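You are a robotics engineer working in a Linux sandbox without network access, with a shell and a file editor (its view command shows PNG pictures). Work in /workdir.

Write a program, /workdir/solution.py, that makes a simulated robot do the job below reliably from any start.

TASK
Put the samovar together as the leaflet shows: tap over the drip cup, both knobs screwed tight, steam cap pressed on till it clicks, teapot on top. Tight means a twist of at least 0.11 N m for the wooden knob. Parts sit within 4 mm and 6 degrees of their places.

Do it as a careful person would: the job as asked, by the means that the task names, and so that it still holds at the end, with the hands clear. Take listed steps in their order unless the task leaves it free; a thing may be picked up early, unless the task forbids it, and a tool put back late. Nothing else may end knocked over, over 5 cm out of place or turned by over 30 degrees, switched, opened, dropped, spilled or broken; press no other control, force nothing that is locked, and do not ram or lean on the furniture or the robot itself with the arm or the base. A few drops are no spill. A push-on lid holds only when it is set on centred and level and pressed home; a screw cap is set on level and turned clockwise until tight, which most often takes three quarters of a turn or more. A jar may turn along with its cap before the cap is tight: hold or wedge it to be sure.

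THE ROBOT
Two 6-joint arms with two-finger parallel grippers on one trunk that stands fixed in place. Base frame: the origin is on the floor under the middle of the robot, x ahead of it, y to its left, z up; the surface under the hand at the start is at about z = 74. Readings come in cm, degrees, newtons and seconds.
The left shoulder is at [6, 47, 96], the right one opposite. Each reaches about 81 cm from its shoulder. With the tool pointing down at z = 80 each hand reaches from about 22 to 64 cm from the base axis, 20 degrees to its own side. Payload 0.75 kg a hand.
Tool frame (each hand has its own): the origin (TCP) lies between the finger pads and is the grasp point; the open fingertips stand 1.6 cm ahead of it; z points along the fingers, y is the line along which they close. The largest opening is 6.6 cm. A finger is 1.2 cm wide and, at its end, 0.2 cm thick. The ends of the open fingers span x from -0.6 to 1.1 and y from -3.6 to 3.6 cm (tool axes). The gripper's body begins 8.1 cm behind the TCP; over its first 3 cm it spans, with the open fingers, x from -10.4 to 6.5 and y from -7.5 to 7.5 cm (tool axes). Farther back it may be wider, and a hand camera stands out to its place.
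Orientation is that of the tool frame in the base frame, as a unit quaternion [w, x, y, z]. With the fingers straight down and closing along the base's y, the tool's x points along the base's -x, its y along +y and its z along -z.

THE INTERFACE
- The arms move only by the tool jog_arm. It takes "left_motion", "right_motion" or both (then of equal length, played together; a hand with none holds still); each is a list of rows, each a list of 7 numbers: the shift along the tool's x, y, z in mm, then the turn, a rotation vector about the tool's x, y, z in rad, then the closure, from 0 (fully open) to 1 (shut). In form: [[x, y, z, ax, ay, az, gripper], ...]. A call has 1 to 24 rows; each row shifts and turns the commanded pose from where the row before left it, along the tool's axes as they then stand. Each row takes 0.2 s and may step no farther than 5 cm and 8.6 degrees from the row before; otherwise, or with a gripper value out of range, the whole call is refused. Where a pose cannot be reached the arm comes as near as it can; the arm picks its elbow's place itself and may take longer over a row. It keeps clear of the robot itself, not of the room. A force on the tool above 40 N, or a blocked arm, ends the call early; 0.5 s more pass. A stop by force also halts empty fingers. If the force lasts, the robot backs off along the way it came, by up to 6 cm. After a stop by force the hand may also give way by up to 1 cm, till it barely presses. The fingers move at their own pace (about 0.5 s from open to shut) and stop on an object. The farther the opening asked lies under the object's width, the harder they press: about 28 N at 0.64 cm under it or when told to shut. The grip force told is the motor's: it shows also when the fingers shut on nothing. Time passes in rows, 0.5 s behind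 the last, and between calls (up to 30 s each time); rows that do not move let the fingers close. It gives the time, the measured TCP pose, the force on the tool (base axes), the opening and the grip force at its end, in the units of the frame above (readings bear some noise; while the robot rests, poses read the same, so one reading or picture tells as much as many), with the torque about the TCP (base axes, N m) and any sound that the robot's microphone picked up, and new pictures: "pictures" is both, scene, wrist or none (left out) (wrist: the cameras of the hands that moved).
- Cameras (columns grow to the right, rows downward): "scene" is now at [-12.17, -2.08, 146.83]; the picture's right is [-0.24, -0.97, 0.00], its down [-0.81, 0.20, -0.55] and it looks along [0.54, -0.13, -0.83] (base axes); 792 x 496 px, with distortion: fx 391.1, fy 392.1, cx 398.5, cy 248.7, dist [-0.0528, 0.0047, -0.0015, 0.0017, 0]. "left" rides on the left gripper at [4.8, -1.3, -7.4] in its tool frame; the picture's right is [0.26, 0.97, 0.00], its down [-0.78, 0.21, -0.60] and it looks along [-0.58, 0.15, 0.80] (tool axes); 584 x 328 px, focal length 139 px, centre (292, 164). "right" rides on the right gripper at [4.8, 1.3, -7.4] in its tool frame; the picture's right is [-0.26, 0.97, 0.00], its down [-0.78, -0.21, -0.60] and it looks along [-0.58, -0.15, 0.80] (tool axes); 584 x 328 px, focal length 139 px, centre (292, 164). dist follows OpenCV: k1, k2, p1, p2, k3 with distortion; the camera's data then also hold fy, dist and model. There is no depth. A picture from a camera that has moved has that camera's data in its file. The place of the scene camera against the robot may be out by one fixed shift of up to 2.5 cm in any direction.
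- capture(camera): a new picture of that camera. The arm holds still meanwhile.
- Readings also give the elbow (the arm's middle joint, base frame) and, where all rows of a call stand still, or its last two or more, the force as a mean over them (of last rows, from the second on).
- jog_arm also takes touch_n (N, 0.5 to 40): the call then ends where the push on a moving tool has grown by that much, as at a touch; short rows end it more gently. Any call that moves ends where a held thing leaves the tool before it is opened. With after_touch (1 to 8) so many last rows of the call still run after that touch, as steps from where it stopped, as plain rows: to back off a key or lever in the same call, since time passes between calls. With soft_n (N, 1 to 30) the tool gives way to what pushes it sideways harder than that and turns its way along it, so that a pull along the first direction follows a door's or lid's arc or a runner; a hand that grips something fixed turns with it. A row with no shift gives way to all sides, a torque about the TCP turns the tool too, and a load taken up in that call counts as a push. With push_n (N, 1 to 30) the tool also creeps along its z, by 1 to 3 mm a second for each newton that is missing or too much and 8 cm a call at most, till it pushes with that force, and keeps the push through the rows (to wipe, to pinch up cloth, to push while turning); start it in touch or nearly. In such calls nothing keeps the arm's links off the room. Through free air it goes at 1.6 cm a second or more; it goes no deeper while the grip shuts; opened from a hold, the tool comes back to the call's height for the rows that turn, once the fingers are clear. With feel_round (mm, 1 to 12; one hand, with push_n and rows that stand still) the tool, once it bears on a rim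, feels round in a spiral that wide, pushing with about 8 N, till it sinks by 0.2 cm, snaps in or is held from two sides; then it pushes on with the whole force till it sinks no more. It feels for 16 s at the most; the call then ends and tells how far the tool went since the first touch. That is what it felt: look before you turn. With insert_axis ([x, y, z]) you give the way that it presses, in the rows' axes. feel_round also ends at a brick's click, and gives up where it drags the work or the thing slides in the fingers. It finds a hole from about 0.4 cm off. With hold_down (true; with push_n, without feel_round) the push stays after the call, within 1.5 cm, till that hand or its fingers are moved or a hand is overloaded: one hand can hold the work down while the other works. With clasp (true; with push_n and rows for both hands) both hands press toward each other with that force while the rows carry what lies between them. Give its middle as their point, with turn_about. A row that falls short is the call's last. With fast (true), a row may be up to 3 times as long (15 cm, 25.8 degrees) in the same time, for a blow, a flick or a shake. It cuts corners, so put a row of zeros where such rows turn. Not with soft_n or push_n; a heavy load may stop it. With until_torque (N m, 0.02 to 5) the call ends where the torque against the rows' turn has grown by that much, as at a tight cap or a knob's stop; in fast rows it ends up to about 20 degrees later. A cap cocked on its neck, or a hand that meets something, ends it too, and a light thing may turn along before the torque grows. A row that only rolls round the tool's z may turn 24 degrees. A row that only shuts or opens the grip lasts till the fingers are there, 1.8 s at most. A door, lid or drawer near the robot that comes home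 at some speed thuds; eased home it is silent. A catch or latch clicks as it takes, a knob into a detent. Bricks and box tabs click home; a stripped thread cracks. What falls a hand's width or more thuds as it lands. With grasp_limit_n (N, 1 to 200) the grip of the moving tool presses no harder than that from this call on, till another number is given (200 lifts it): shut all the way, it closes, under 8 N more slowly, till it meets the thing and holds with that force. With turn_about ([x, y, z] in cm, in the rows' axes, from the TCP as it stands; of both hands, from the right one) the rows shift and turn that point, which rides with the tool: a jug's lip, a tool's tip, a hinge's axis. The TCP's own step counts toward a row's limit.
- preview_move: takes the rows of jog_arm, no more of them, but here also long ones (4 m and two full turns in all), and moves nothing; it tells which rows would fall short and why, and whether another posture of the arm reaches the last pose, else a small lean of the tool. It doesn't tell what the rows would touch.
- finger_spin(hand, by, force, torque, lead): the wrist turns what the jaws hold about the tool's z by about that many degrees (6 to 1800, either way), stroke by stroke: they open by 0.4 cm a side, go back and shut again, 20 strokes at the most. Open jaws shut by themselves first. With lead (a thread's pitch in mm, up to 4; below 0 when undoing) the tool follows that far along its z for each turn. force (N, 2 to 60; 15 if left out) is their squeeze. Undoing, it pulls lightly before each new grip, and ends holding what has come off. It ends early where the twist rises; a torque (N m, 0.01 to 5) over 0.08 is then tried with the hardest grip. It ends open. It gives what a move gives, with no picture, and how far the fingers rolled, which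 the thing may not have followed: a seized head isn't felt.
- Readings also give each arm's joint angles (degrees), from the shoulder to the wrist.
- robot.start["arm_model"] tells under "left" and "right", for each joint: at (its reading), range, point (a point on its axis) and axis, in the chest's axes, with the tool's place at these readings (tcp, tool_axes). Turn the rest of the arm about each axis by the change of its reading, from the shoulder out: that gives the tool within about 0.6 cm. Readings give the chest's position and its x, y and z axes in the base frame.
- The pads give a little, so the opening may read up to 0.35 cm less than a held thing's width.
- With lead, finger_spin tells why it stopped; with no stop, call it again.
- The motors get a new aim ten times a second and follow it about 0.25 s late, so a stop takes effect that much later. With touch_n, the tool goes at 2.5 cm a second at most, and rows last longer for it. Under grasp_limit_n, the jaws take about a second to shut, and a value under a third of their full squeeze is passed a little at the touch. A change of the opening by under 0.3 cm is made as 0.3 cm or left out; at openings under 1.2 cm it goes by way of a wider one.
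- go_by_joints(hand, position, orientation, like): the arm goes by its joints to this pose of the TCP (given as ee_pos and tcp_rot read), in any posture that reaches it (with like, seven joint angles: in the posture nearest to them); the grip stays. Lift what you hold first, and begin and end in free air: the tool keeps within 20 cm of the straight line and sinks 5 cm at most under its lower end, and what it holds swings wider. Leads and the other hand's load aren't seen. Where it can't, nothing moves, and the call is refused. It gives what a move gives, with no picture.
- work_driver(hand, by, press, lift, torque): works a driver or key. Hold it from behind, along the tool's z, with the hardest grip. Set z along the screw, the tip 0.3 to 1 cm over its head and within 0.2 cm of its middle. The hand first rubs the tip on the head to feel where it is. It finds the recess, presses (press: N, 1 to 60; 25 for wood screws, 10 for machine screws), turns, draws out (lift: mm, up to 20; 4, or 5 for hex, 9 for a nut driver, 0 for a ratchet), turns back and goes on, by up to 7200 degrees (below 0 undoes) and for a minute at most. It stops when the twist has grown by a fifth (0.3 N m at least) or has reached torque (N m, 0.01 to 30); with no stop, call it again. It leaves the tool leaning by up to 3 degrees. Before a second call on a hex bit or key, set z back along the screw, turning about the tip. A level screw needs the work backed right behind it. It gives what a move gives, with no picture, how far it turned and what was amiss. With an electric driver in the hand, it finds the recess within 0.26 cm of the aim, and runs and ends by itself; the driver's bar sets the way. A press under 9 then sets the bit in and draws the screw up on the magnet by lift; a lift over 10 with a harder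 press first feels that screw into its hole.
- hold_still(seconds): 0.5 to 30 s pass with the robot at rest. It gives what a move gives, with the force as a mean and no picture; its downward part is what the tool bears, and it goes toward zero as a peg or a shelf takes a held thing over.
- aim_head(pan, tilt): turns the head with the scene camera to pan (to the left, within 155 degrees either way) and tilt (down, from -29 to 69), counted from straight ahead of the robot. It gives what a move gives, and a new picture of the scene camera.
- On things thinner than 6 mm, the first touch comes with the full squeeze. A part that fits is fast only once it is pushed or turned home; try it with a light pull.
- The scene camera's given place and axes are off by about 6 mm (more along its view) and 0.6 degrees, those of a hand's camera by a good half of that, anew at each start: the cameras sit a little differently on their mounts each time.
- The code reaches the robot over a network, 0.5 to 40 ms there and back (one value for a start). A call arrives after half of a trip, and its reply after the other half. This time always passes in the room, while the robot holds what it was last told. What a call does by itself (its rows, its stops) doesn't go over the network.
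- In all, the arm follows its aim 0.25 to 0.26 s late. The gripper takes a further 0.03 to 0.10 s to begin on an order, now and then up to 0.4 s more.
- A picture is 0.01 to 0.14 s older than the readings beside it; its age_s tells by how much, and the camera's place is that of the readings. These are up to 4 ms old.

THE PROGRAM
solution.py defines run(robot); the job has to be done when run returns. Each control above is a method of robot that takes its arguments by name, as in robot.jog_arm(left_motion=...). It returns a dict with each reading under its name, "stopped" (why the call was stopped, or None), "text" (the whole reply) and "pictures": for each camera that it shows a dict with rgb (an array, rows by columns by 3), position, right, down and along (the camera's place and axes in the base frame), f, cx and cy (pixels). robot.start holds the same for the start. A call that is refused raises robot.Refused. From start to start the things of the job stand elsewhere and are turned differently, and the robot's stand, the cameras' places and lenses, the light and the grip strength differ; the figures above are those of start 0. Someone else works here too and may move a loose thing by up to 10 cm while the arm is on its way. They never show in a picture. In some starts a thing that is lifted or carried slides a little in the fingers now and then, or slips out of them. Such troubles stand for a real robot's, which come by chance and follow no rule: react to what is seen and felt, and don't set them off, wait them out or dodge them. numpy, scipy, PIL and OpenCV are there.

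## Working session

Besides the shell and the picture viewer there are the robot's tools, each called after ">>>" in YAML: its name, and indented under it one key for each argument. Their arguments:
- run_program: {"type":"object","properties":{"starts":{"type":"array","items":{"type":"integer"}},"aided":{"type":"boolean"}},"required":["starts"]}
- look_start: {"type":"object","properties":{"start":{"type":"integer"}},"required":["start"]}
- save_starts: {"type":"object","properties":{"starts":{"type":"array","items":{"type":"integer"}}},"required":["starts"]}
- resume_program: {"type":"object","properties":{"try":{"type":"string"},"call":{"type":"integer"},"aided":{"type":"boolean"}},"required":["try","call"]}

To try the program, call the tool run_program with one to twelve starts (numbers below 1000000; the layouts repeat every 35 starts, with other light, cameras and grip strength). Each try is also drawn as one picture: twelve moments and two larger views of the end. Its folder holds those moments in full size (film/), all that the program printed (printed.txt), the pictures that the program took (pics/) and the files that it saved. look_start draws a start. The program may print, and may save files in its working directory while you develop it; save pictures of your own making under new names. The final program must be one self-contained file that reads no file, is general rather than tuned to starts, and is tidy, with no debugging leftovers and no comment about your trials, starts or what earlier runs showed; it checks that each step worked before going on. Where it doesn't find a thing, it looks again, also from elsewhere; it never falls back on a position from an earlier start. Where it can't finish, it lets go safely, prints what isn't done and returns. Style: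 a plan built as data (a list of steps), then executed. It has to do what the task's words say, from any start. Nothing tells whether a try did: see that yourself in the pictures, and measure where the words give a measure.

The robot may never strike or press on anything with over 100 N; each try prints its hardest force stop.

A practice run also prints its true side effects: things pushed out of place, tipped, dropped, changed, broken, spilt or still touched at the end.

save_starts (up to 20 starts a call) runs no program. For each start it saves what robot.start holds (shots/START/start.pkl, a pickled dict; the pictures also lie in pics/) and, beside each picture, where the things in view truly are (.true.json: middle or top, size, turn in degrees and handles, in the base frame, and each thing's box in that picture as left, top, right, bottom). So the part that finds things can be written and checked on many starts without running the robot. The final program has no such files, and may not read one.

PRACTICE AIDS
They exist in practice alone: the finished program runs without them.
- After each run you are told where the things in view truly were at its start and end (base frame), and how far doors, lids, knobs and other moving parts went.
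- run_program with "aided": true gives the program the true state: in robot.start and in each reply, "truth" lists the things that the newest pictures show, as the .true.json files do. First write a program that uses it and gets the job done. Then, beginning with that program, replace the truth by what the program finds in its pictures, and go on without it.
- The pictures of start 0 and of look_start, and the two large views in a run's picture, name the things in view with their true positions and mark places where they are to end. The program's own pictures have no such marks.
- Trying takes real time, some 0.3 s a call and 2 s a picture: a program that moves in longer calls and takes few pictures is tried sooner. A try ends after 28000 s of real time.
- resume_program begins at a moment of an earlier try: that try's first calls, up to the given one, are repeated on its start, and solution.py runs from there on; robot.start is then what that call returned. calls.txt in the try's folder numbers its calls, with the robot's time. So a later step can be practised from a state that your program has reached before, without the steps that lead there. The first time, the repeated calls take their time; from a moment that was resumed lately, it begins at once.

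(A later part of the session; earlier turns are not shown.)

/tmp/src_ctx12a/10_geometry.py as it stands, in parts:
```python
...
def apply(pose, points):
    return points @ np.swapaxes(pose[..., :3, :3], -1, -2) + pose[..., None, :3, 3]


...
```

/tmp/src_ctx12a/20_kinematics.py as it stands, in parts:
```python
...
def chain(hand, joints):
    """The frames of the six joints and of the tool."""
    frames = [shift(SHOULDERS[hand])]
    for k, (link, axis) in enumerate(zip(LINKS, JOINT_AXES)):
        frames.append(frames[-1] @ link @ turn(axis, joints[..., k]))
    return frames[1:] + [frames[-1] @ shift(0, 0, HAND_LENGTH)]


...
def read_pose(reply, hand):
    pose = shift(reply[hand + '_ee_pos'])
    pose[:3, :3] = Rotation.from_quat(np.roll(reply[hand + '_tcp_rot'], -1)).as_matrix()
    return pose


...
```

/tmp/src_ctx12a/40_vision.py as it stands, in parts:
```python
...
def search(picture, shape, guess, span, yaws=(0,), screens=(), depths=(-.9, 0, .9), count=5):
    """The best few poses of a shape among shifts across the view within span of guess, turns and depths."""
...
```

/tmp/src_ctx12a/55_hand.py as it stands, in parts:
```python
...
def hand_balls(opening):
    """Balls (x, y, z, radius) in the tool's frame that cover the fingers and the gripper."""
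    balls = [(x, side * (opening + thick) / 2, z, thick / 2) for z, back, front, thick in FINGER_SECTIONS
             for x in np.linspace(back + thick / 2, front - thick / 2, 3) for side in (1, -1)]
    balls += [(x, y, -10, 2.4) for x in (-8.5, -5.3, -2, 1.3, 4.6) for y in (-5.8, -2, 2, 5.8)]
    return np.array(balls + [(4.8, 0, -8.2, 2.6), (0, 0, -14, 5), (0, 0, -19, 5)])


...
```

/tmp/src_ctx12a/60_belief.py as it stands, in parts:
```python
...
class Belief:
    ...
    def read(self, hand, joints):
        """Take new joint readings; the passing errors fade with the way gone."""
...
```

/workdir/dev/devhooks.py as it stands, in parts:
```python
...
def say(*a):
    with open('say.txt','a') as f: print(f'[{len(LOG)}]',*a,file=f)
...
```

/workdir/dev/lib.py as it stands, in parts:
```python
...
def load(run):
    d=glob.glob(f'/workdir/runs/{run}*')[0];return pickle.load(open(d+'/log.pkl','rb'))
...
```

```bash
cd /workdir/dev; cat > t_.py <<'E'
from lib import *
LOG,V=load('036_start184')
for i in range(76,100):
    c,a,r=LOG[i]
    if c=='capture': continue
    l=[l for l in r['text'].split('\n') if 'out of reach' in l]
    T=read_pose(r,'right')
    nxt=LOG[i+1][2]['aims']['right']
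    A=chain('right',nxt)[-1]
    print(i+1,c,T[:3,3],T[:3,0],T[:3,2],'aim',A[:3,3],r['right_contact_force'],l[0][60:200] if l else '')
r=LOG[80][2];T=read_pose(r,'right')
b=hand_balls(4.4);P=apply(T,b[:,:3])
g=np.maximum(P[:,0]-18,P[:,2]-83.3)-b[:,3]
for k in np.argsort(g)[:6]: print(b[k],P[k],g[k])
E
python3 t_.py; grep -n "hide_platform" -A8 src/77_finder.py | head -30
```

```text
77 jog_arm [ 25.98 -47.22 109.17] [-1.    0.   -0.01] [ 0.01  0.   -1.  ] aim [ 25.93 -47.12 109.38] [1.1, -0.4, 0.2] 
78 jog_arm [ 45.22 -24.48 101.91] [-0.1  -0.97  0.22] [ 0.22 -0.23 -0.95] aim [ 45.55 -24.26 102.65] [-2.7, -2.0, -1.3] 
79 jog_arm [33.64  7.46 81.26] [ 0.82 -0.08  0.57] [ 0.56 -0.06 -0.82] aim [33.84  7.83 82.25] [-1.5, -6.5, 0.8] 
81 jog_arm [33.62  7.53 80.6 ] [ 0.82 -0.08  0.57] [ 0.56 -0.06 -0.82] aim [33.63  7.64 79.17] [0.3, -1.2, 6.2] ow 3 (row 3: the arm would meet the robot's body; short by 0.9 cm and 0.0 degrees)
83 jog_arm [33.62  7.53 80.6 ] [ 0.82 -0.08  0.57] [ 0.56 -0.06 -0.82] aim [33.53  7.56 77.78] [-0.3, -0.8, 6.5] ow 1 (row 1: the arm would meet the robot's body; short by 1.4 cm and 0.0 degrees)
84 jog_arm [33.62  7.53 80.6 ] [ 0.82 -0.08  0.57] [ 0.56 -0.06 -0.82] aim [33.43  7.47 76.38] [-0.6, -0.8, 6.7] ow 1 (row 1: the arm would meet the robot's body; short by 1.4 cm and 0.0 degrees)
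85 jog_arm [33.62  7.53 80.6 ] [ 0.82 -0.08  0.57] [ 0.56 -0.06 -0.82] aim [33.31  7.34 74.98] [0.4, -0.6, 6.0] ow 1 (row 1: the arm would meet the robot's body; short by 1.4 cm and 0.0 degrees)
86 jog_arm [33.62  7.53 80.6 ] [ 0.82 -0.08  0.57] [ 0.56 -0.06 -0.82] aim [33.18  7.19 73.57] [0.3, -0.9, 6.3] ow 1 (row 1: the arm would meet the robot's body; short by 1.4 cm and 0.0 degrees)
87 jog_arm [33.62  7.53 80.6 ] [ 0.82 -0.08  0.57] [ 0.56 -0.06 -0.82] aim [33.04  7.   72.17] [-0.4, -1.1, 6.1] ow 1 (row 1: the arm would meet the robot's body; short by 1.3 cm and 0.0 degrees)
88 jog_arm [33.62  7.53 80.6 ] [ 0.82 -0.08  0.57] [ 0.56 -0.06 -0.82] aim [32.92  6.94 71.17] [0.1, -0.5, 5.9] ow 1 (row 1: the arm would meet the robot's body; short by 1.0 cm and 0.0 degrees)
89 jog_arm [33.62  7.53 80.6 ] [ 0.82 -0.08  0.57] [ 0.56 -0.06 -0.82] aim [32.9   7.27 71.14] [0.7, -0.9, 6.3] ow 1 (row 1: the arm would meet the robot's body; short by 0.3 cm and 1.0 degrees)
90 jog_arm [33.62  7.54 80.6 ] [ 0.82 -0.08  0.57] [ 0.56 -0.06 -0.82] aim [32.88  7.61 71.12] [0.4, -0.4, 6.0] 
91 jog_arm [33.62  7.54 80.6 ] [ 0.82 -0.08  0.57] [ 0.56 -0.06 -0.82] aim [32.85  7.94 71.11] [-0.3, 0.2, 6.4] ow 1 (row 1: the arm would meet the robot's body; short by 0.4 cm and 1.0 degrees)
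92 jog_arm [33.62  7.54 80.6 ] [ 0.82 -0.08  0.57] [ 0.56 -0.06 -0.82] aim [32.82  8.27 71.1 ] [-0.2, 0.1, 6.5] ow 1 (row 1: the arm would meet the robot's body; short by 0.3 cm and 1.0 degrees)
93 jog_arm [33.62  7.54 80.6 ] [ 0.82 -0.08  0.57] [ 0.56 -0.06 -0.82] aim [32.77  8.6  71.08] [0.2, -1.0, 6.2] ow 1 (row 1: the arm would meet the robot's body; short by 0.3 cm and 1.0 degrees)
94 jog_arm [33.62  7.54 80.6 ] [ 0.82 -0.08  0.57] [ 0.56 -0.06 -0.82] aim [32.72  8.93 71.07] [0.8, -1.0, 6.2] ow 1 (row 1: the arm would meet the robot's body; short by 0.4 cm and 1.0 degrees)
95 jog_arm [33.92  9.15 80.76] [ 0.81 -0.12  0.57] [ 0.58 -0.   -0.82] aim [32.96 11.18 72.43] [-2.3, -4.3, 0.5] 
96 jog_arm [34.1   8.65 79.93] [ 0.81 -0.12  0.57] [ 0.58 -0.01 -0.82] aim [33.52 10.5  71.94] [0.7, 3.2, -0.3] 
97 jog_arm [33.81  8.23 78.93] [ 0.81 -0.11  0.58] [ 0.58 -0.02 -0.82] aim [32.81 10.36 71.24] [2.2, 4.5, -0.7] 
98 jog_arm [33.83  8.45 79.06] [ 0.81 -0.11  0.58] [ 0.58 -0.01 -0.82] aim [32.83 10.73 71.53] [0.1, -3.5, -1.5] 
99 jog_arm [33.83  8.33 78.75] [ 0.81 -0.12  0.58] [ 0.58 -0.02 -0.81] aim [32.68 10.32 70.95] [2.8, 5.3, -0.7] ow 1 (row 1: the arm would meet the robot's body; short by 0.5 cm and 0.0 degrees)
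100 jog_arm [33.86  8.22 79.05] [ 0.81 -0.09  0.58] [ 0.58 -0.03 -0.81] aim [32.82 10.31 71.37] [0.0, -1.2, -0.7] 
[ -8.5   5.8 -10.    2.4] [20.45  3.   84.05] 0.04897778631021987
[ -8.5   2.  -10.    2.4] [20.82  6.78 84.04] 0.4184513610584468
[ -8.5  -2.  -10.    2.4] [21.21 10.76 84.02] 0.8073709134250024
[ -8.5  -5.8 -10.    2.4] [21.58 14.55 84.01] 1.1768444881732258
[ -5.3   5.8 -10.    2.4] [23.07  2.75 85.86] 2.674752705718602
[ -5.3   2.  -10.    2.4] [23.44  6.53 85.85] 3.044226280466829
25:def hide_platform(picture):
26-    pixels = np.indices(picture.free.shape[::-1]).T
27-    picture.free[picture.on_level(pixels, PLATFORM_TOP)[:, 0].reshape(picture.free.shape) < PLATFORM_FRONT - .5] = 0
28-
29-
30-def values_at(image, picture, points):
31-    """An image's values where points show; 0 where they don't."""
32-    pixels = picture.project(points)
33-    shown = picture.sees(pixels)
```

View /workdir/start0/pics/000_scene.png

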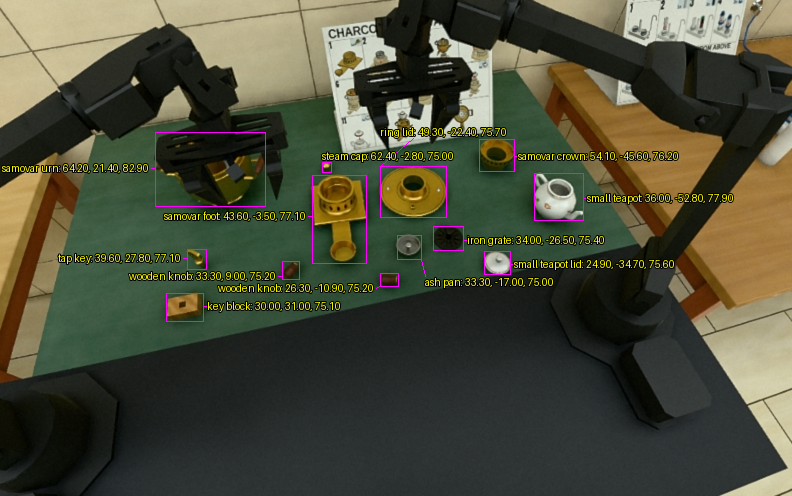

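```bash
cd /workdir/dev; cat g.sh; grep -n "STEP\|TROUBLE" ../runs/036_start192*/say.txt | head -40; grep -n "STEP\|TROUBLE" ../runs/036_start193*/say.txt | cut -c1-150| head -60
```

```text
#!/bin/bash
# g.sh RUN a b [spot regex] [exclude regex]: compact log between calls a and b
f=$(ls -d /workdir/runs/$1*|head -1)/say.txt
awk -v a=$2 -v b=$3 -v sp="${4:-NOPE}" -v ex="${5:-inch|dip |pins|locate|  find|twin|TURN|sprang|  drag |opened|  width|SOUND|  press}" '{n=substr($1,2)+0} n>=a&&n<=b{ if ($2=="spot") {if ($0~sp) print} else if ($0!~ex) print}' $f | sed 's/\[ */[/g; s/  */ /g; s/ \]/]/g; s/true-fit/tf/; s/belief-err/be/; s/TRUE z \[[^]]*\]/T/' | cut -c1-${W:-175}
3:[3] STEP foot t 4.8
178:[77] TROUBLE lost sight of crown
179:[77] STEP foot t 152.1
251:[132] STEP ash pan t 263.5
303:[169] STEP grate t 325.3
350:[208] STEP urn t 377.6
405:[255] STEP tap key t 463.0
451:[285] STEP ring lid t 503.3
508:[329] STEP first knob t 578.2
621:[455] STEP second knob t 738.2
755:[600] STEP steam cap t 940.2
837:[661] TROUBLE the steam cap does not click
838:[661] STEP steam cap t 1022.6
938:[722] TROUBLE the steam cap does not click
953:[727] STEP steam cap t 1134.8
1052:[783] TROUBLE the steam cap does not click
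1053:[783] STEP steam cap t 1216.4
1201:[849] STEP crown t 1300.2
1261:[883] STEP teapot t 1349.2
1326:[927] STEP teapot lid t 1416.8
3:[3] STEP foot t 4.8
223:[131] STEP ash pan t 244.6
282:[174] STEP grate t 306.2
352:[212] STEP urn t 356.8
492:[308] STEP tap key t 505.0
543:[348] STEP ring lid t 556.9
601:[391] STEP first knob t 629.7
683:[456] TROUBLE the right arm was stopped: stopped in row 6 (right hand): the held thing left the tool; the commanded pose is now the measured one
684:[458] STEP first knob t 715.1
690:[462] TROUBLE the first knob has moved
703:[465] STEP first knob t 730.4
844:[913] STEP second knob t 1132.5
942:[1046] STEP steam cap t 1305.8
1036:[1109] TROUBLE the steam cap does not click
1037:[1110] STEP steam cap t 1399.3
1191:[1181] STEP crown t 1512.2
1256:[1217] STEP teapot t 1567.1
1274:[1229] TROUBLE the right arm was stopped: stopped in row 3 (right hand): the held thing left the tool; the commanded pose is now the measured one
1275:[1230] STEP teapot t 1593.9
1290:[1238] TROUBLE the teapot does not show where it was
1303:[1241] STEP teapot t 1621.1
1396:[1273] TROUBLE the teapot has moved
1397:[1273] STEP teapot t 1700.2
1425:[1283] TROUBLE the teapot does not show where it was
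1426:[1284] STEP teapot t 1741.1
1519:[1318] TROUBLE the teapot has moved
1534:[1321] STEP teapot t 1837.2
1559:[1326] TROUBLE the teapot does not show where it was
1560:[1326] STEP teapot t 1848.6
1653:[1360] TROUBLE the teapot has moved
1654:[1360] STEP teapot t 1944.9
1678:[1367] TROUBLE the teapot does not show where it was
1691:[1370] STEP teapot t 1983.4
1784:[1402] TROUBLE the teapot has moved
1785:[1402] STEP teapot t 2062.6
1809:[1409] TROUBLE the teapot does not show where it was
```

```bash
cd /workdir/dev; ./g.sh 036_start192 600 849 NOPE "inch|dip |pins|locate|  find|twin|TURN|sprang|  drag |opened|  width|turn |safe way|settled|yaw doubt" | cut -c1-150
```

```text
[600] misfit ring lid [0.03 0.04 -0.01 -0.23 -0.05 -0.08] T c [35.8, 1.0, 93.5] tilt 0 yaw -83.0 be [0.17 0.29 -0.04]
[600] misfit urn [0.02 0.01 0.02 0.33 -0.07 -0.86] T c [32.1, 0.6, 88.3] tilt 0 yaw -84.0 be [0.13 0.32 -0.03]
[600] misfit tap key [-0.04 0. 0.01 0.4 -0.12 -178.35] T c [23.7, -0.2, 86.7] tilt 0 yaw 97.0 be [0.13 -0.04 -0.1]
[600] misfit ring lid [0.02 0.03 -0.01 -0.19 -0.05 -0.08] T c [35.8, 1.0, 93.5] tilt 0 yaw -83.0 be [0.16 0.3 -0.04]
[600] STEP steam cap t 940.2
[600] LEG steam cap right cost 1.8 True [51. -32. 74.] -> [30. 1. 93.] yaw 52 lean 0 tilt 0
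[610] pick steam cap right miss [0.1 0.04 0.05 0. -0. 0.] [17.93 40.84 87.92 -0.47 52.78 -130.48] T c [51.0, -32.5, 75.0] tilt 0 yaw 111.0 be [0.48 0.
[616] in hand [0.13 -0.01 0.01 0.36 0.96 -0.15] T c [51.0, -32.6, 78.5] tilt 0 yaw 111.0 be [0.55 0.53 -0.03]
[629] poke [0. 0.] [0. 0.05 0.21 -0.44 0.41 -0.16] T c [30.1, 0.4, 94.0] tilt 1 yaw 163.0 be [0.11 0.2 -0.01]
[629] sunk 0.64
[629] down [0. 0.05 0.21 -0.44 0.41 -0.16]
[644] press 7.69 96.58424122368665 [2.3, 3.2, 7.7] [-0.07 0.18 -0.16]
[645] press 7.14 96.58402356396117 [-1.0, -2.3, 6.6] [-0.09 0.15 -0.16]
[646] press 11.87 96.56222500571573 [3.2, 3.9, 12.9] [-0.08 0.16 -0.18]
[647] press 11.72 96.57206729568108 [-0.2, -0.1, 12.2] [-0.11 0.14 -0.17]
[648] press 11.18 96.5719223651257 [-1.3, -2.0, 11.0] [-0.11 0.13 -0.18]
[649] press 15.04 96.52204655658451 [1.1, 2.7, 15.6] [-0.13 0.11 -0.23]
[650] press 15.2 96.47129801870675 [-0.3, 0.1, 15.4] [-0.26 0.09 -0.28]
[651] press 19.59 96.4325036814924 [0.5, 3.0, 19.7] [-0.47 0.14 -0.32]
[652] press 18.41 96.43211003191033 [-2.3, -1.4, 18.0] [-0.49 0.1 -0.32]
[653] press 21.24 96.39981186467698 [-0.2, 2.0, 20.6] [-0.56 0.16 -0.35]
[654] press 23.33 96.37130289295132 [-1.3, 2.4, 22.8] [-0.84 0.24 -0.38]
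[655] press 27.85 96.33000942531605 [-1.5, 2.7, 26.9] [-1.07 0.38 -0.42]
[656] press 27.12 96.29059767708915 [-1.6, 1.4, 28.2] [-1.23 0.43 -0.46]
[657] press 24.09 96.27949701298914 [-5.4, -2.2, 23.9] [-1.34 0.36 -0.47]
[658] press 28.66 96.198709046139 [-3.6, 1.5, 29.3] [-1.64 0.5 -0.55]
[661] TROUBLE the steam cap does not click
[661] STEP steam cap t 1022.6
[661] LEG steam cap left cost 3.2 True [30. 1. 93.] -> [30. 1. 93.] yaw -173 lean 0 tilt 0
[671] pick steam cap left miss [-0.08 -0.07 0.02 -0. 0. -0.] [-62.09 34.99 59.37 -2.3 83.98 -95.98] T c [30.0, 0.3, 94.0] tilt 0 yaw 158.0 be [0.12 0.
[677] in hand [0.17 -0.01 -0.07 0.67 1.18 0.15] T c [29.9, 0.5, 96.9] tilt 0 yaw 159.0 be [0.15 0.24 -0.13]
[692] poke [0. 0.] [0.04 0.05 0.25 0.37 0.07 0.03] T c [29.9, 0.5, 94.1] tilt 3 yaw -66.0 be [0.24 0.2 -0.07]
[692] sunk 0.60
[692] down [0.04 0.05 0.25 0.37 0.07 0.03]
[707] press 6.81 96.59137587366868 [1.0, -2.2, 7.3] [0.05 -0.14 -0.16]
[708] press 8.47 96.58070779470646 [1.0, -2.1, 8.7] [0.05 -0.14 -0.17]
[709] press 8.42 96.58228937502123 [0.8, -1.9, 8.8] [0.06 -0.13 -0.17]
[710] press 12.18 96.56323985292354 [-0.1, -1.4, 12.2] [0.05 -0.09 -0.18]
[711] press 15.15 96.48286151841492 [1.8, -3.7, 16.0] [0. -0.06 -0.27]
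[712] press 13.92 96.4829458375043 [0.3, -1.0, 13.9] [-0.01 -0.06 -0.27]
[713] press 15.83 96.4428663735284 [0.7, -1.1, 15.7] [-0.09 -0.09 -0.31]
[714] press 17.21 96.41282560527009 [-1.6, -0.2, 17.1] [-0.28 -0.08 -0.34]
[715] press 20.13 96.36390700615502 [-2.0, 1.5, 18.7] [-0.37 -0.05 -0.39]
[716] press 23.9 96.36546720074558 [0.7, -4.0, 23.3] [-0.39 -0.07 -0.38]
[717] press 24.62 96.33845026079626 [-2.8, 2.9, 22.1] [-0.6 -0.01 -0.41]
[718] press 22.8 96.3264036774767 [-4.4, 1.9, 23.0] [-0.62 -0.01 -0.42]
[719] press 29.21 96.2760530571808 [-1.6, -3.1, 29.0] [-0.84 -0.21 -0.47]
[722] TROUBLE the steam cap does not click
[727] STEP steam cap t 1134.8
[727] LEG steam cap left cost 3.2 True [30. 1. 93.] -> [30. 1. 93.] yaw -39 lean 0 tilt 0
[737] pick steam cap left miss [-0.07 0.06 0.09 0. 0. 0.] [-62.1 34.61 60.14 -2.38 83.48 -95.28] T c [29.9, 0.6, 94.0] tilt 0 yaw -66.0 be [0.13 0.23 
[743] in hand [0.09 -0.01 -0.22 0.65 0.35 0.05] T c [29.9, 0.7, 96.9] tilt 0 yaw -66.0 be [0.11 0.25 -0.15]
[755] poke [0. 0.] [-0.03 0.15 0.22 0.63 0.32 -0.21] T c [29.9, 0.8, 94.2] tilt 2 yaw 68.0 be [0.06 0.18 -0.2]
[755] sunk 0.63
[755] down [-0.03 0.15 0.22 0.63 0.32 -0.21]
[769] press 7.59 96.55220009681707 [-0.6, 0.3, 8.0] [0.06 0.07 -0.18]
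[770] press 11.29 96.55174765703605 [1.9, -4.0, 11.5] [0.03 0.12 -0.18]
[771] press 12.66 96.54481920875085 [1.4, -3.3, 12.6] [0.08 0.16 -0.18]
[772] press 10.61 96.51719846528005 [-0.7, -0.4, 10.6] [0. 0.21 -0.21]
[773] press 15.58 96.47952120132285 [1.3, -3.8, 16.1] [-0. 0.23 -0.25]
[774] press 14.24 96.46729133544193 [-0.2, 1.1, 14.5] [-0.05 0.23 -0.26]
[775] press 17.91 96.42701854642799 [0.5, -3.8, 18.7] [-0.15 0.25 -0.3]
[776] press 18.16 96.4089284809756 [-1.7, 0.5, 18.0] [-0.34 0.27 -0.32]
[777] press 19.99 96.4067323174566 [-1.5, -2.0, 22.1] [-0.36 0.26 -0.32]
[778] press 20.88 96.39854384828668 [-0.3, -2.1, 21.1] [-0.38 0.25 -0.33]
[779] press 22.99 96.31095420911731 [-0.5, -1.3, 25.8] [-0.53 0.24 -0.42]
[780] press 29.37 96.26993343225027 [-1.8, -2.8, 30.9] [-0.9 0.1 -0.46]
[783] TROUBLE the steam cap does not click
[783] STEP steam cap t 1216.4
[783] LEG steam cap left cost 3.2 True [30. 1. 93.] -> [30. 1. 93.] yaw -40 lean 0 tilt 0
[789] pick steam cap left miss [-0.01 -0.1 -0.06 0. 0. -0.] [-62.38 33.71 61.4 -2.3 83.39 131.57] T c [29.9, 0.8, 94.0] tilt 0 yaw 72.0 be [0.09 0.21 
[795] in hand [0.14 0.01 0.18 -0.64 0.55 0.1] T c [30.0, 1.0, 97.2] tilt 0 yaw 63.0 be [0. 0.23 -0.17]
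[805] poke [0. 0.] [0.01 0.01 0.34 0.34 0.2 -0.06] T c [30.1, 1.0, 94.3] tilt 1 yaw 61.0 be [-0.07 0.18 -0.18]
[805] sunk 0.51
[805] down [0.01 0.01 0.34 0.34 0.2 -0.06]
[819] press 8.5 96.56410800024189 [0.8, -2.3, 8.2] [0.15 -0.05 -0.18]
[820] press 10.09 96.54763873844855 [0.0, 0.1, 10.3] [0.14 0.02 -0.19]
[821] press 13.05 96.53584573150192 [1.2, -3.2, 13.6] [0.14 0.03 -0.21]
[822] press 11.32 96.53795655958602 [-0.2, 0.3, 12.1] [0.12 0.06 -0.2]
[823] press 13.16 96.53905165292893 [-0.4, 0.1, 14.3] [0.14 0.07 -0.2]
[824] press 16.17 96.51717123215204 [0.0, 0.3, 16.6] [0.1 0.06 -0.22]
[825] press 17.23 96.46849057300692 [-0.5, 0.1, 17.7] [0.01 0.07 -0.27]
[826] SOUND heard: snap
[826] press 20.87 96.41874482557078 [0.5, -3.8, 20.7] [-0.06 0.02 -0.32]
[830] placed steam cap [-0. -0. -0. 0.13 -0.04 -44.77] T c [30.0, 1.0, 93.9] tilt 0 yaw 62.0 be [0.05 0.18 -0.11]
[830] misfit urn [-0.01 -0.04 0. 0.3 -0.01 -3.66] T c [32.1, 0.6, 88.3] tilt 0 yaw -84.0 be [0.06 0.35 -0.05]
[830] SLIDE urn left cost 1.1 True [35.94 1.35 79.35] yaw -85 -> [35.94 1.35 79.35] yaw -82 tilt 15
[838] pick urn left miss [-0.03 0.04 0.06 -0. -0. -0.] [-55.2 28.69 66.37 -6.44 69.3 19.49] T c [32.1, 0.6, 88.3] tilt 0 yaw -84.0 be [0.08 0.35 -0.05
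[849] dragged [0.02 -0.01 0.01 0.02 0.03 -1.28] T c [32.1, 0.4, 88.3] tilt 0 yaw -82.0 be [0.1 0.41 -0.05]
[849] misfit urn [0.01 -0.01 0.01 0.26 0.02 -1.28] T c [32.1, 0.4, 88.3] tilt 0 yaw -82.0 be [0.1 0.41 -0.05]
[849] misfit tap key [-0.02 -0.03 0.01 0.26 0.02 -178.27] T c [23.8, -0.7, 86.7] tilt 0 yaw 100.0 be [-0.04 0.53 -0.1]
[849] misfit ring lid [-0.1 -0.01 0. -0.14 -0.16 -2.33] T c [35.8, 1.1, 93.5] tilt 0 yaw -86.0 be [0.08 0.31 -0.05]
[849] misfit urn [0.01 -0.01 0. 0.24 0.02 -1.28] T c [32.1, 0.4, 88.3] tilt 0 yaw -82.0 be [0.1 0.41 -0.05]
[849] misfit tap key [-0.02 -0.02 0.01 0.24 0.03 -178.26] T c [23.8, -0.7, 86.7] tilt 0 yaw 100.0 be [-0.03 0.53 -0.1]
[849] misfit ring lid [-0.1 -0.01 0. -0.13 -0.16 -2.33] T c [35.8, 1.1, 93.5] tilt 0 yaw -86.0 be [0.08 0.31 -0.05]
[849] STEP crown t 1300.2
[849] LEG crown right cost 0.6 True [49. -49. 74.] -> [36. 1. 95.] yaw -40 lean 0 tilt 10
```

```bash
cd /workdir/dev; cat > pr.py <<'E'
import glob,re,sys,numpy as np
np.set_printoptions(precision=2,suppress=True,linewidth=200)
for d in sorted(glob.glob('/workdir/runs/'+sys.argv[1]+'_start*')):
    try: L=open(d+'/say.txt').read().split('\n')
    except: continue
    seq=[];snap=False;tap=None;on=False
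    for l in L:
        m=re.search(r'misfit urn.*yaw (-?[\d.]+)',l)
        if m: tap=float(m[1])-90
        if 'LEG steam cap' in l: on=True;hand=l.split()[4];seq=[];snap=False;tilt=l.split()[-1]
        if not on: continue
        if 'snap' in l: snap=True
        m=re.search(r'press (\S+) (\S+) (\[.*?\]) \[(.*)\]',l)
        if m: seq.append([float(m[1]),*map(float,m[4].split())])
        if 'placed steam cap' in l or 'does not click' in l:
            on=False
            if seq:
                s=np.array(seq);u=np.array([np.cos(np.radians(tap)),np.sin(np.radians(tap))]);dr=s[-1,1:3]-s[0,1:3]
                print(d[-12:],hand,tilt,'snap' if snap else 'NONE',len(s),f'F {s[-1,0]:.0f} max {s[:,0].max():.0f} drift tapward {dr@u:.2f} side {np.cross(np.r_[u,0],np.r_[dr,0])[2]:.2f} dz {s[-1,3]-s[0,3]:.2f} tap {tap:.0f}')
            elif snap: print(d[-12:],hand,'snap while held')
E
python3 pr.py "03[0-9]"; grep -n "^URN\|^CAP\|^FOOT" -A7 src/50_parts.py | head -60
```

```text
031_start149 right snap while held
031_start151 left snap while held
031_start153 right snap while held
031_start156 right snap while held
76:FOOT = Shape(
77-    6.2, plate_edges() + [ring(4.25, 6.2, WARM, -1), ring(4.2, 6.2, BRIGHT, 1), ring(3.6, 6.2, DARK),
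78-                          ring(2.66, 3.02, WARM, at=(0, -15.15))],
79-    [(0, 0, 4.25, 3.8, 6.2, 3.55), (0, 0, 4.25, 1.7, 3.8, 2.8), (0, 0, 6.3, 0, 1.7), (0, -8, 2.4, .8, 1.4),
80-     (0, -11.5, 2.4, .8, 1.4), (0, -15.15, 2.7, 0, 3.1)] + [(x, y, 2.2, 0, 1.7) for x in (-4.4, 4.4) for y in (-4.4, 4.4)],
81-    opaque=[(0, 0, 3.4, 1.8, 6.1), (0, 0, 4.1, 1.8, 5.5), (0, -15.15, 2.3, 1.5, 2.8)])
82-PAN = Shape(
83-    2., [ring(2.6, 2, BRIGHT), ring(2.39, 2, DARK), ring(.53, 2, BRIGHT)],
--
88:URN = Shape(
89-    17.8, [ring(8.05, 12.96, WARM, -1), ring(7.45, 12.96, DARK), ring(2.47, 17.8, BRIGHT), ring(2.1, 17.8, DARK),
90-           ring(1.16, 6.5, WARM, at=SOCKET), ring(.67, 6.5, DARK, at=SOCKET)],
91-    [(0, 0, 8.4, 4, 13), (0, 0, 6.8, 1.5, 4), (0, 0, 3.4, 0, 1.5), (0, 0, 2.4, 13, 17.8, 2.1), (0, -9.5, 1.2, 4.4, 5.6),
92-     (*SOCKET, 1.15, 3.5, 6.5), (0, -14, .7, 4.2, 5.5), (0, -15.1, .6, 2.2, 5)]
93-    + [(s * x, y, 1.3, 7.5, top) for s in (1, -1) for x, top in ((9.4, 9.5), (11.3, 11.4)) for y in (-2.2, 0, 2.2)],
94-    opaque=[(0, 0, 2.05, 3, 17.7), (0, 0, 7.3, 2, 12.8), (0, 0, 8., 5, 11.5)],
95-    outlines=urn_outline)
--
108:CAP_PROFILE = [(.89, 0), (.92, 1.59), (.43, 2.1)]
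109:CAP = Shape(2.1, [ring(.95, 1.59, BRIGHT, 1)], [(0, 0, .95, 0, 2.1)], outlines=lambda eye: [outline(CAP_PROFILE, WARM, eye)])
110:CAP_BEFORE_BRASS = Shape(
111-    2.1, [ring(.95, 1.59, EITHER, 1), ring(.43, 2.1, EITHER)], CAP.solid, outlines=lambda eye: [outline(CAP_PROFILE, EITHER, eye)])
112-CROWN = Shape(
113-    4.5, [ring(4.25, 4.5, WARM), ring(2.57, 3.19, DARK)],
114-    [(0, 0, 4.25, 3.2, 4.5, 4.05), (0, 0, 4.25, 2.8, 3.2, 2.55), (0, 0, 2.9, 0, 2.8, 2.55)],
115-    screen=[(0, 0, 4.35, 2.8, 4.5), (0, 0, 3, 0, 2.8)])
116-TEAPOT = Shape(
117-    7.9, [ring(2.78, 7.95, BRIGHT, -1), ring(2.34, 7.91, DARK, 1), ring(2.37, 6.8, DARK, -1)],AttributeError: 'NoneType' object has no attribute 'radians'

The above exception was the direct cause of the following exception:

Traceback (most recent call last):
  File "/workdir/dev/pr.py", line 18, in <module>
    s=np.array(seq);u=np.array([np.cos(np.radians(tap)),np.sin(np.radians(tap))]);dr=s[-1,1:3]-s[0,1:3]
                                       ~~~~~~~~~~^^^^^
TypeError: loop of ufunc does not support argument 0 of type NoneType which has no callable radians method
```

```bash
cd /workdir/dev; sed -i 's/tap=None/tap=999/' pr.py; python3 pr.py "03[0-9]"
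```

```text
031_start149 right snap while held
031_start151 left snap while held
031_start153 right snap while held
031_start156 right snap while held
033_start142 right 0 snap 9 F 22 max 22 drift tapward -0.12 side -0.38 dz -0.16 tap 999
034_start160 left 0 snap 7 F 16 max 16 drift tapward 0.35 side -0.07 dz -0.16 tap -199
034_start161 right 40 snap 5 F 14 max 14 drift tapward -0.01 side 0.03 dz -0.14 tap -235
034_start162 right 30 snap 8 F 18 max 18 drift tapward 0.20 side 0.03 dz -0.15 tap -183
034_start164 left 0 snap 8 F 17 max 19 drift tapward -0.06 side 0.05 dz -0.12 tap -27
034_start165 right 30 snap 8 F 20 max 20 drift tapward 0.16 side 0.04 dz -0.16 tap -184
034_start166 left 20 snap 10 F 21 max 21 drift tapward 0.44 side -0.16 dz -0.18 tap -187
034_start167 right 0 snap 8 F 19 max 19 drift tapward 0.14 side 0.14 dz -0.11 tap -167
034_start168 right 20 snap 9 F 19 max 19 drift tapward 0.26 side 0.22 dz -0.17 tap -212
034_start170 right 30 snap 3 F 10 max 11 drift tapward -0.02 side 0.18 dz -0.09 tap -221
035_start172 right 20 snap 5 F 15 max 15 drift tapward 0.03 side -0.03 dz -0.14 tap -73
035_start174 left 20 snap 4 F 14 max 14 drift tapward 0.18 side -0.03 dz -0.09 tap -188
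035_start175 right 48 snap 8 F 14 max 14 drift tapward 0.20 side 0.14 dz -0.12 tap -172
035_start178 right 0 snap 6 F 17 max 17 drift tapward 0.31 side 0.10 dz -0.12 tap -172
035_start179 left 10 snap 5 F 13 max 13 drift tapward -0.10 side -0.05 dz -0.12 tap -125
035_start180 left 10 snap 8 F 18 max 18 drift tapward 0.30 side -0.14 dz -0.12 tap -176
035_start181 right 30 snap 5 F 13 max 13 drift tapward 0.06 side 0.12 dz -0.14 tap -222
035_start187 left 0 snap 6 F 14 max 14 drift tapward 0.09 side -0.13 dz -0.13 tap -181
036_start177 right 0 snap 7 F 16 max 16 drift tapward 0.10 side 0.03 dz -0.09 tap -177
036_start182 left 10 snap 9 F 19 max 19 drift tapward 0.71 side -0.22 dz -0.24 tap -174
036_start192 right 0 NONE 15 F 29 max 29 drift tapward 1.53 side -0.48 dz -0.39 tap -174
036_start192 left 0 NONE 13 F 29 max 29 drift tapward 0.89 side -0.02 dz -0.31 tap -174
036_start192 left 0 NONE 12 F 29 max 29 drift tapward 0.95 side -0.13 dz -0.28 tap -174
036_start192 left 0 snap 8 F 21 max 21 drift tapward 0.20 side -0.09 dz -0.14 tap -174
036_start193 right 10 NONE 18 F 29 max 29 drift tapward 1.60 side 0.14 dz -1.68 tap -178
036_start193 left 0 snap 3 F 13 max 13 drift tapward 0.03 side -0.04 dz -0.11 tap -178
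```

```bash
cd /workdir/dev; ./g.sh 036_start193 1046 1181 NOPE "inch|dip |pins|locate|  find|twin|TURN|sprang|  drag |opened|  width|turn |safe way|settled|yaw doubt" | cut -c1-130 | sed 's/\([0-9]\.[0-9][0-9]\)[0-9]*/\1/g' | tail -n +6
```

```text
[1046] LEG steam cap right cost 1.9 True [32. -33. 74.] -> [32. 0. 93.] yaw 165 lean 0 tilt 10
[1055] pick steam cap right miss [0.04 0.04 -0. 0. -0. 0.] [29.28 23.31 125.29 -0.67 41.51 -2.27] T c [31.6, -32.9, 75.0] tilt 0 y
[1061] in hand [-0.07 0.01 -0. -0.07 -0.69 -0.08] T c [31.6, -32.9, 78.0] tilt 0 yaw -116.0 be [0. 0.09 -0.06]
[1073] poke [0. 0.] [-0.01 -0.13 0.21 -0.47 0.25 -0.01] T c [31.8, 0.2, 94.1] tilt 0 yaw 48.0 be [0.15 0.06 -0.04]
[1073] sunk 0.64
[1073] down [-0.01 -0.13 0.21 -0.47 0.25 -0.01]
[1089] press 5.27 95.84 [0.7, 3.7, 6.0] [0.04 0.06 -0.98]
[1090] press 3.38 95.16 [-1.6, -2.8, -0.5] [-0.22 -0.25 -1.66]
[1091] press 2.49 95.14 [-1.7, -2.3, 2.0] [-0.25 -0.24 -1.69]
[1092] press 1.72 94.74 [-2.2, -2.7, 1.4] [-0.35 -0.25 -2.09]
[1093] press 3.33 94.72 [-2.1, -1.6, 3.3] [-0.37 -0.25 -2.11]
[1094] press 4.67 94.60 [0.5, 2.8, 4.4] [-0.36 -0.2 -2.23]
[1095] press 6.4 94.43 [0.1, 2.9, 7.1] [-0.44 -0.19 -2.4]
[1096] press 8.87 94.42 [-1.3, 0.6, 8.5] [-0.52 -0.23 -2.41]
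[1097] press 13.07 94.42 [0.6, 1.8, 13.4] [-0.47 -0.2 -2.41]
[1098] press 14.21 94.41 [-1.5, 0.5, 13.2] [-0.49 -0.22 -2.41]
[1099] press 15.52 94.35 [-3.1, -1.5, 16.2] [-0.71 -0.31 -2.47]
[1100] press 18.84 94.37 [-0.3, 2.5, 19.8] [-0.69 -0.25 -2.46]
[1101] press 21.5 94.36 [-0.3, 4.4, 21.9] [-0.67 -0.24 -2.47]
[1102] press 21.68 94.36 [-0.8, 0.8, 22.1] [-0.69 -0.23 -2.47]
[1103] press 21.62 94.36 [-1.9, 1.5, 21.5] [-0.74 -0.3 -2.46]
[1104] press 27.06 94.26 [-3.1, 2.4, 26.9] [-1.14 -0.13 -2.57]
[1105] press 23.94 94.20 [-3.5, -0.5, 24.6] [-1.37 -0.22 -2.63]
[1106] press 28.58 94.17 [-4.5, 1.2, 27.5] [-1.55 -0.14 -2.66]
[1109] TROUBLE the steam cap does not click
[1110] STEP steam cap t 1399.3
[1110] LEG steam cap left cost 3.3 True [32. 1. 93.] -> [32. 1. 93.] yaw 161 lean 0 tilt 0
[1124] pick steam cap left miss [0.04 0.03 0.08 0. 0. -0.] [-59.52 38.04 53.66 -4.31 88.61 130.59] T c [32.2, -1.0, 94.0] tilt 0 y
[1130] in hand [0.36 -0.04 0.13 1.42 -0.66 -0.31] T c [32.2, -0.1, 96.9] tilt 0 yaw 93.0 be [-0.05 0.05 -0.09]
[1141] poke [0. 0.] [0.01 0.09 0.16 0.54 0.21 0.35] T c [32.1, -0.1, 94.2] tilt 2 yaw 98.0 be [0.05 -0.06 -0.16]
[1141] sunk 0.69
[1141] down [0.01 0.09 0.16 0.54 0.21 0.35]
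[1154] press 8.9 96.57 [1.7, -2.3, 9.7] [0.03 0.04 -0.25]
[1155] press 8.35 96.57 [-1.4, 2.1, 8.1] [0.04 0.08 -0.25]
[1156] SOUND heard: snap
[1156] press 12.9 96.46 [0.0, 1.4, 11.8] [-0. 0.08 -0.36]
[1160] placed steam cap [0. 0. -0. 0.18 -0.16 104.46] T c [32.1, -0.2, 93.9] tilt 0 yaw 97.0 be [0.04 0.06 -0.03]
[1160] misfit urn [-0.07 0.05 0.02 -0.11 -0.03 -0.14] T c [34.1, 0.4, 88.3] tilt 0 yaw -87.0 be [-0. 0.04 -0.01]
[1160] misfit tap key [-0.02 -0.05 0.01 -0.15 -0.17 1.44] T c [25.6, 0.0, 86.7] tilt 0 yaw 94.0 be [0.01 -0.02 0.03]
[1160] misfit ring lid [0.01 -0.04 0.02 0.05 0.1 4.42] T c [37.8, 0.7, 93.5] tilt 0 yaw -81.0 be [0.08 -0.08 0.01]
[1160] SLIDE ring lid left cost 1.0 True [37.88 0.62 91.81] yaw -82 -> [37.88 0.62 91.81] yaw -87 tilt 10
[1170] pick ring lid left miss [-0. -0.05 -0.02 -0. 0. -0.] [-54.97 36.67 56.52 -0.78 77.81 -21.18] T c [37.8, 0.7, 93.5] tilt 0 y
[1181] dragged [-0.04 0.14 -0.02 0.04 -0.07 0.06] T c [37.7, 0.7, 93.5] tilt 0 yaw -86.0 be [0.11 0.07 -0.02]
[1181] misfit ring lid [-0.12 -0.03 -0.01 0.02 0.29 0.2] T c [37.7, 0.7, 93.5] tilt 0 yaw -86.0 be [0.11 0.07 -0.02]
[1181] misfit urn [-0.05 0.03 0.01 0.1 -0.23 -0.17] T c [34.1, 0.4, 88.3] tilt 0 yaw -87.0 be [-0.03 0.02 -0.01]
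[1181] misfit tap key [-0.02 -0.05 0.01 -0.12 -0.15 1.49] T c [25.6, 0.0, 86.7] tilt 0 yaw 94.0 be [-0.03 -0.02 -0.02]
[1181] misfit ring lid [-0.1 -0.03 -0. 0.03 0.26 0.23] T c [37.7, 0.7, 93.5] tilt 0 yaw -86.0 be [0.11 0.05 -0.02]
[1181] STEP crown t 1512.2
[1181] LEG crown right cost 0.7 True [57. -49. 74.] -> [38. 1. 95.] yaw -27 lean 0 tilt 20
```

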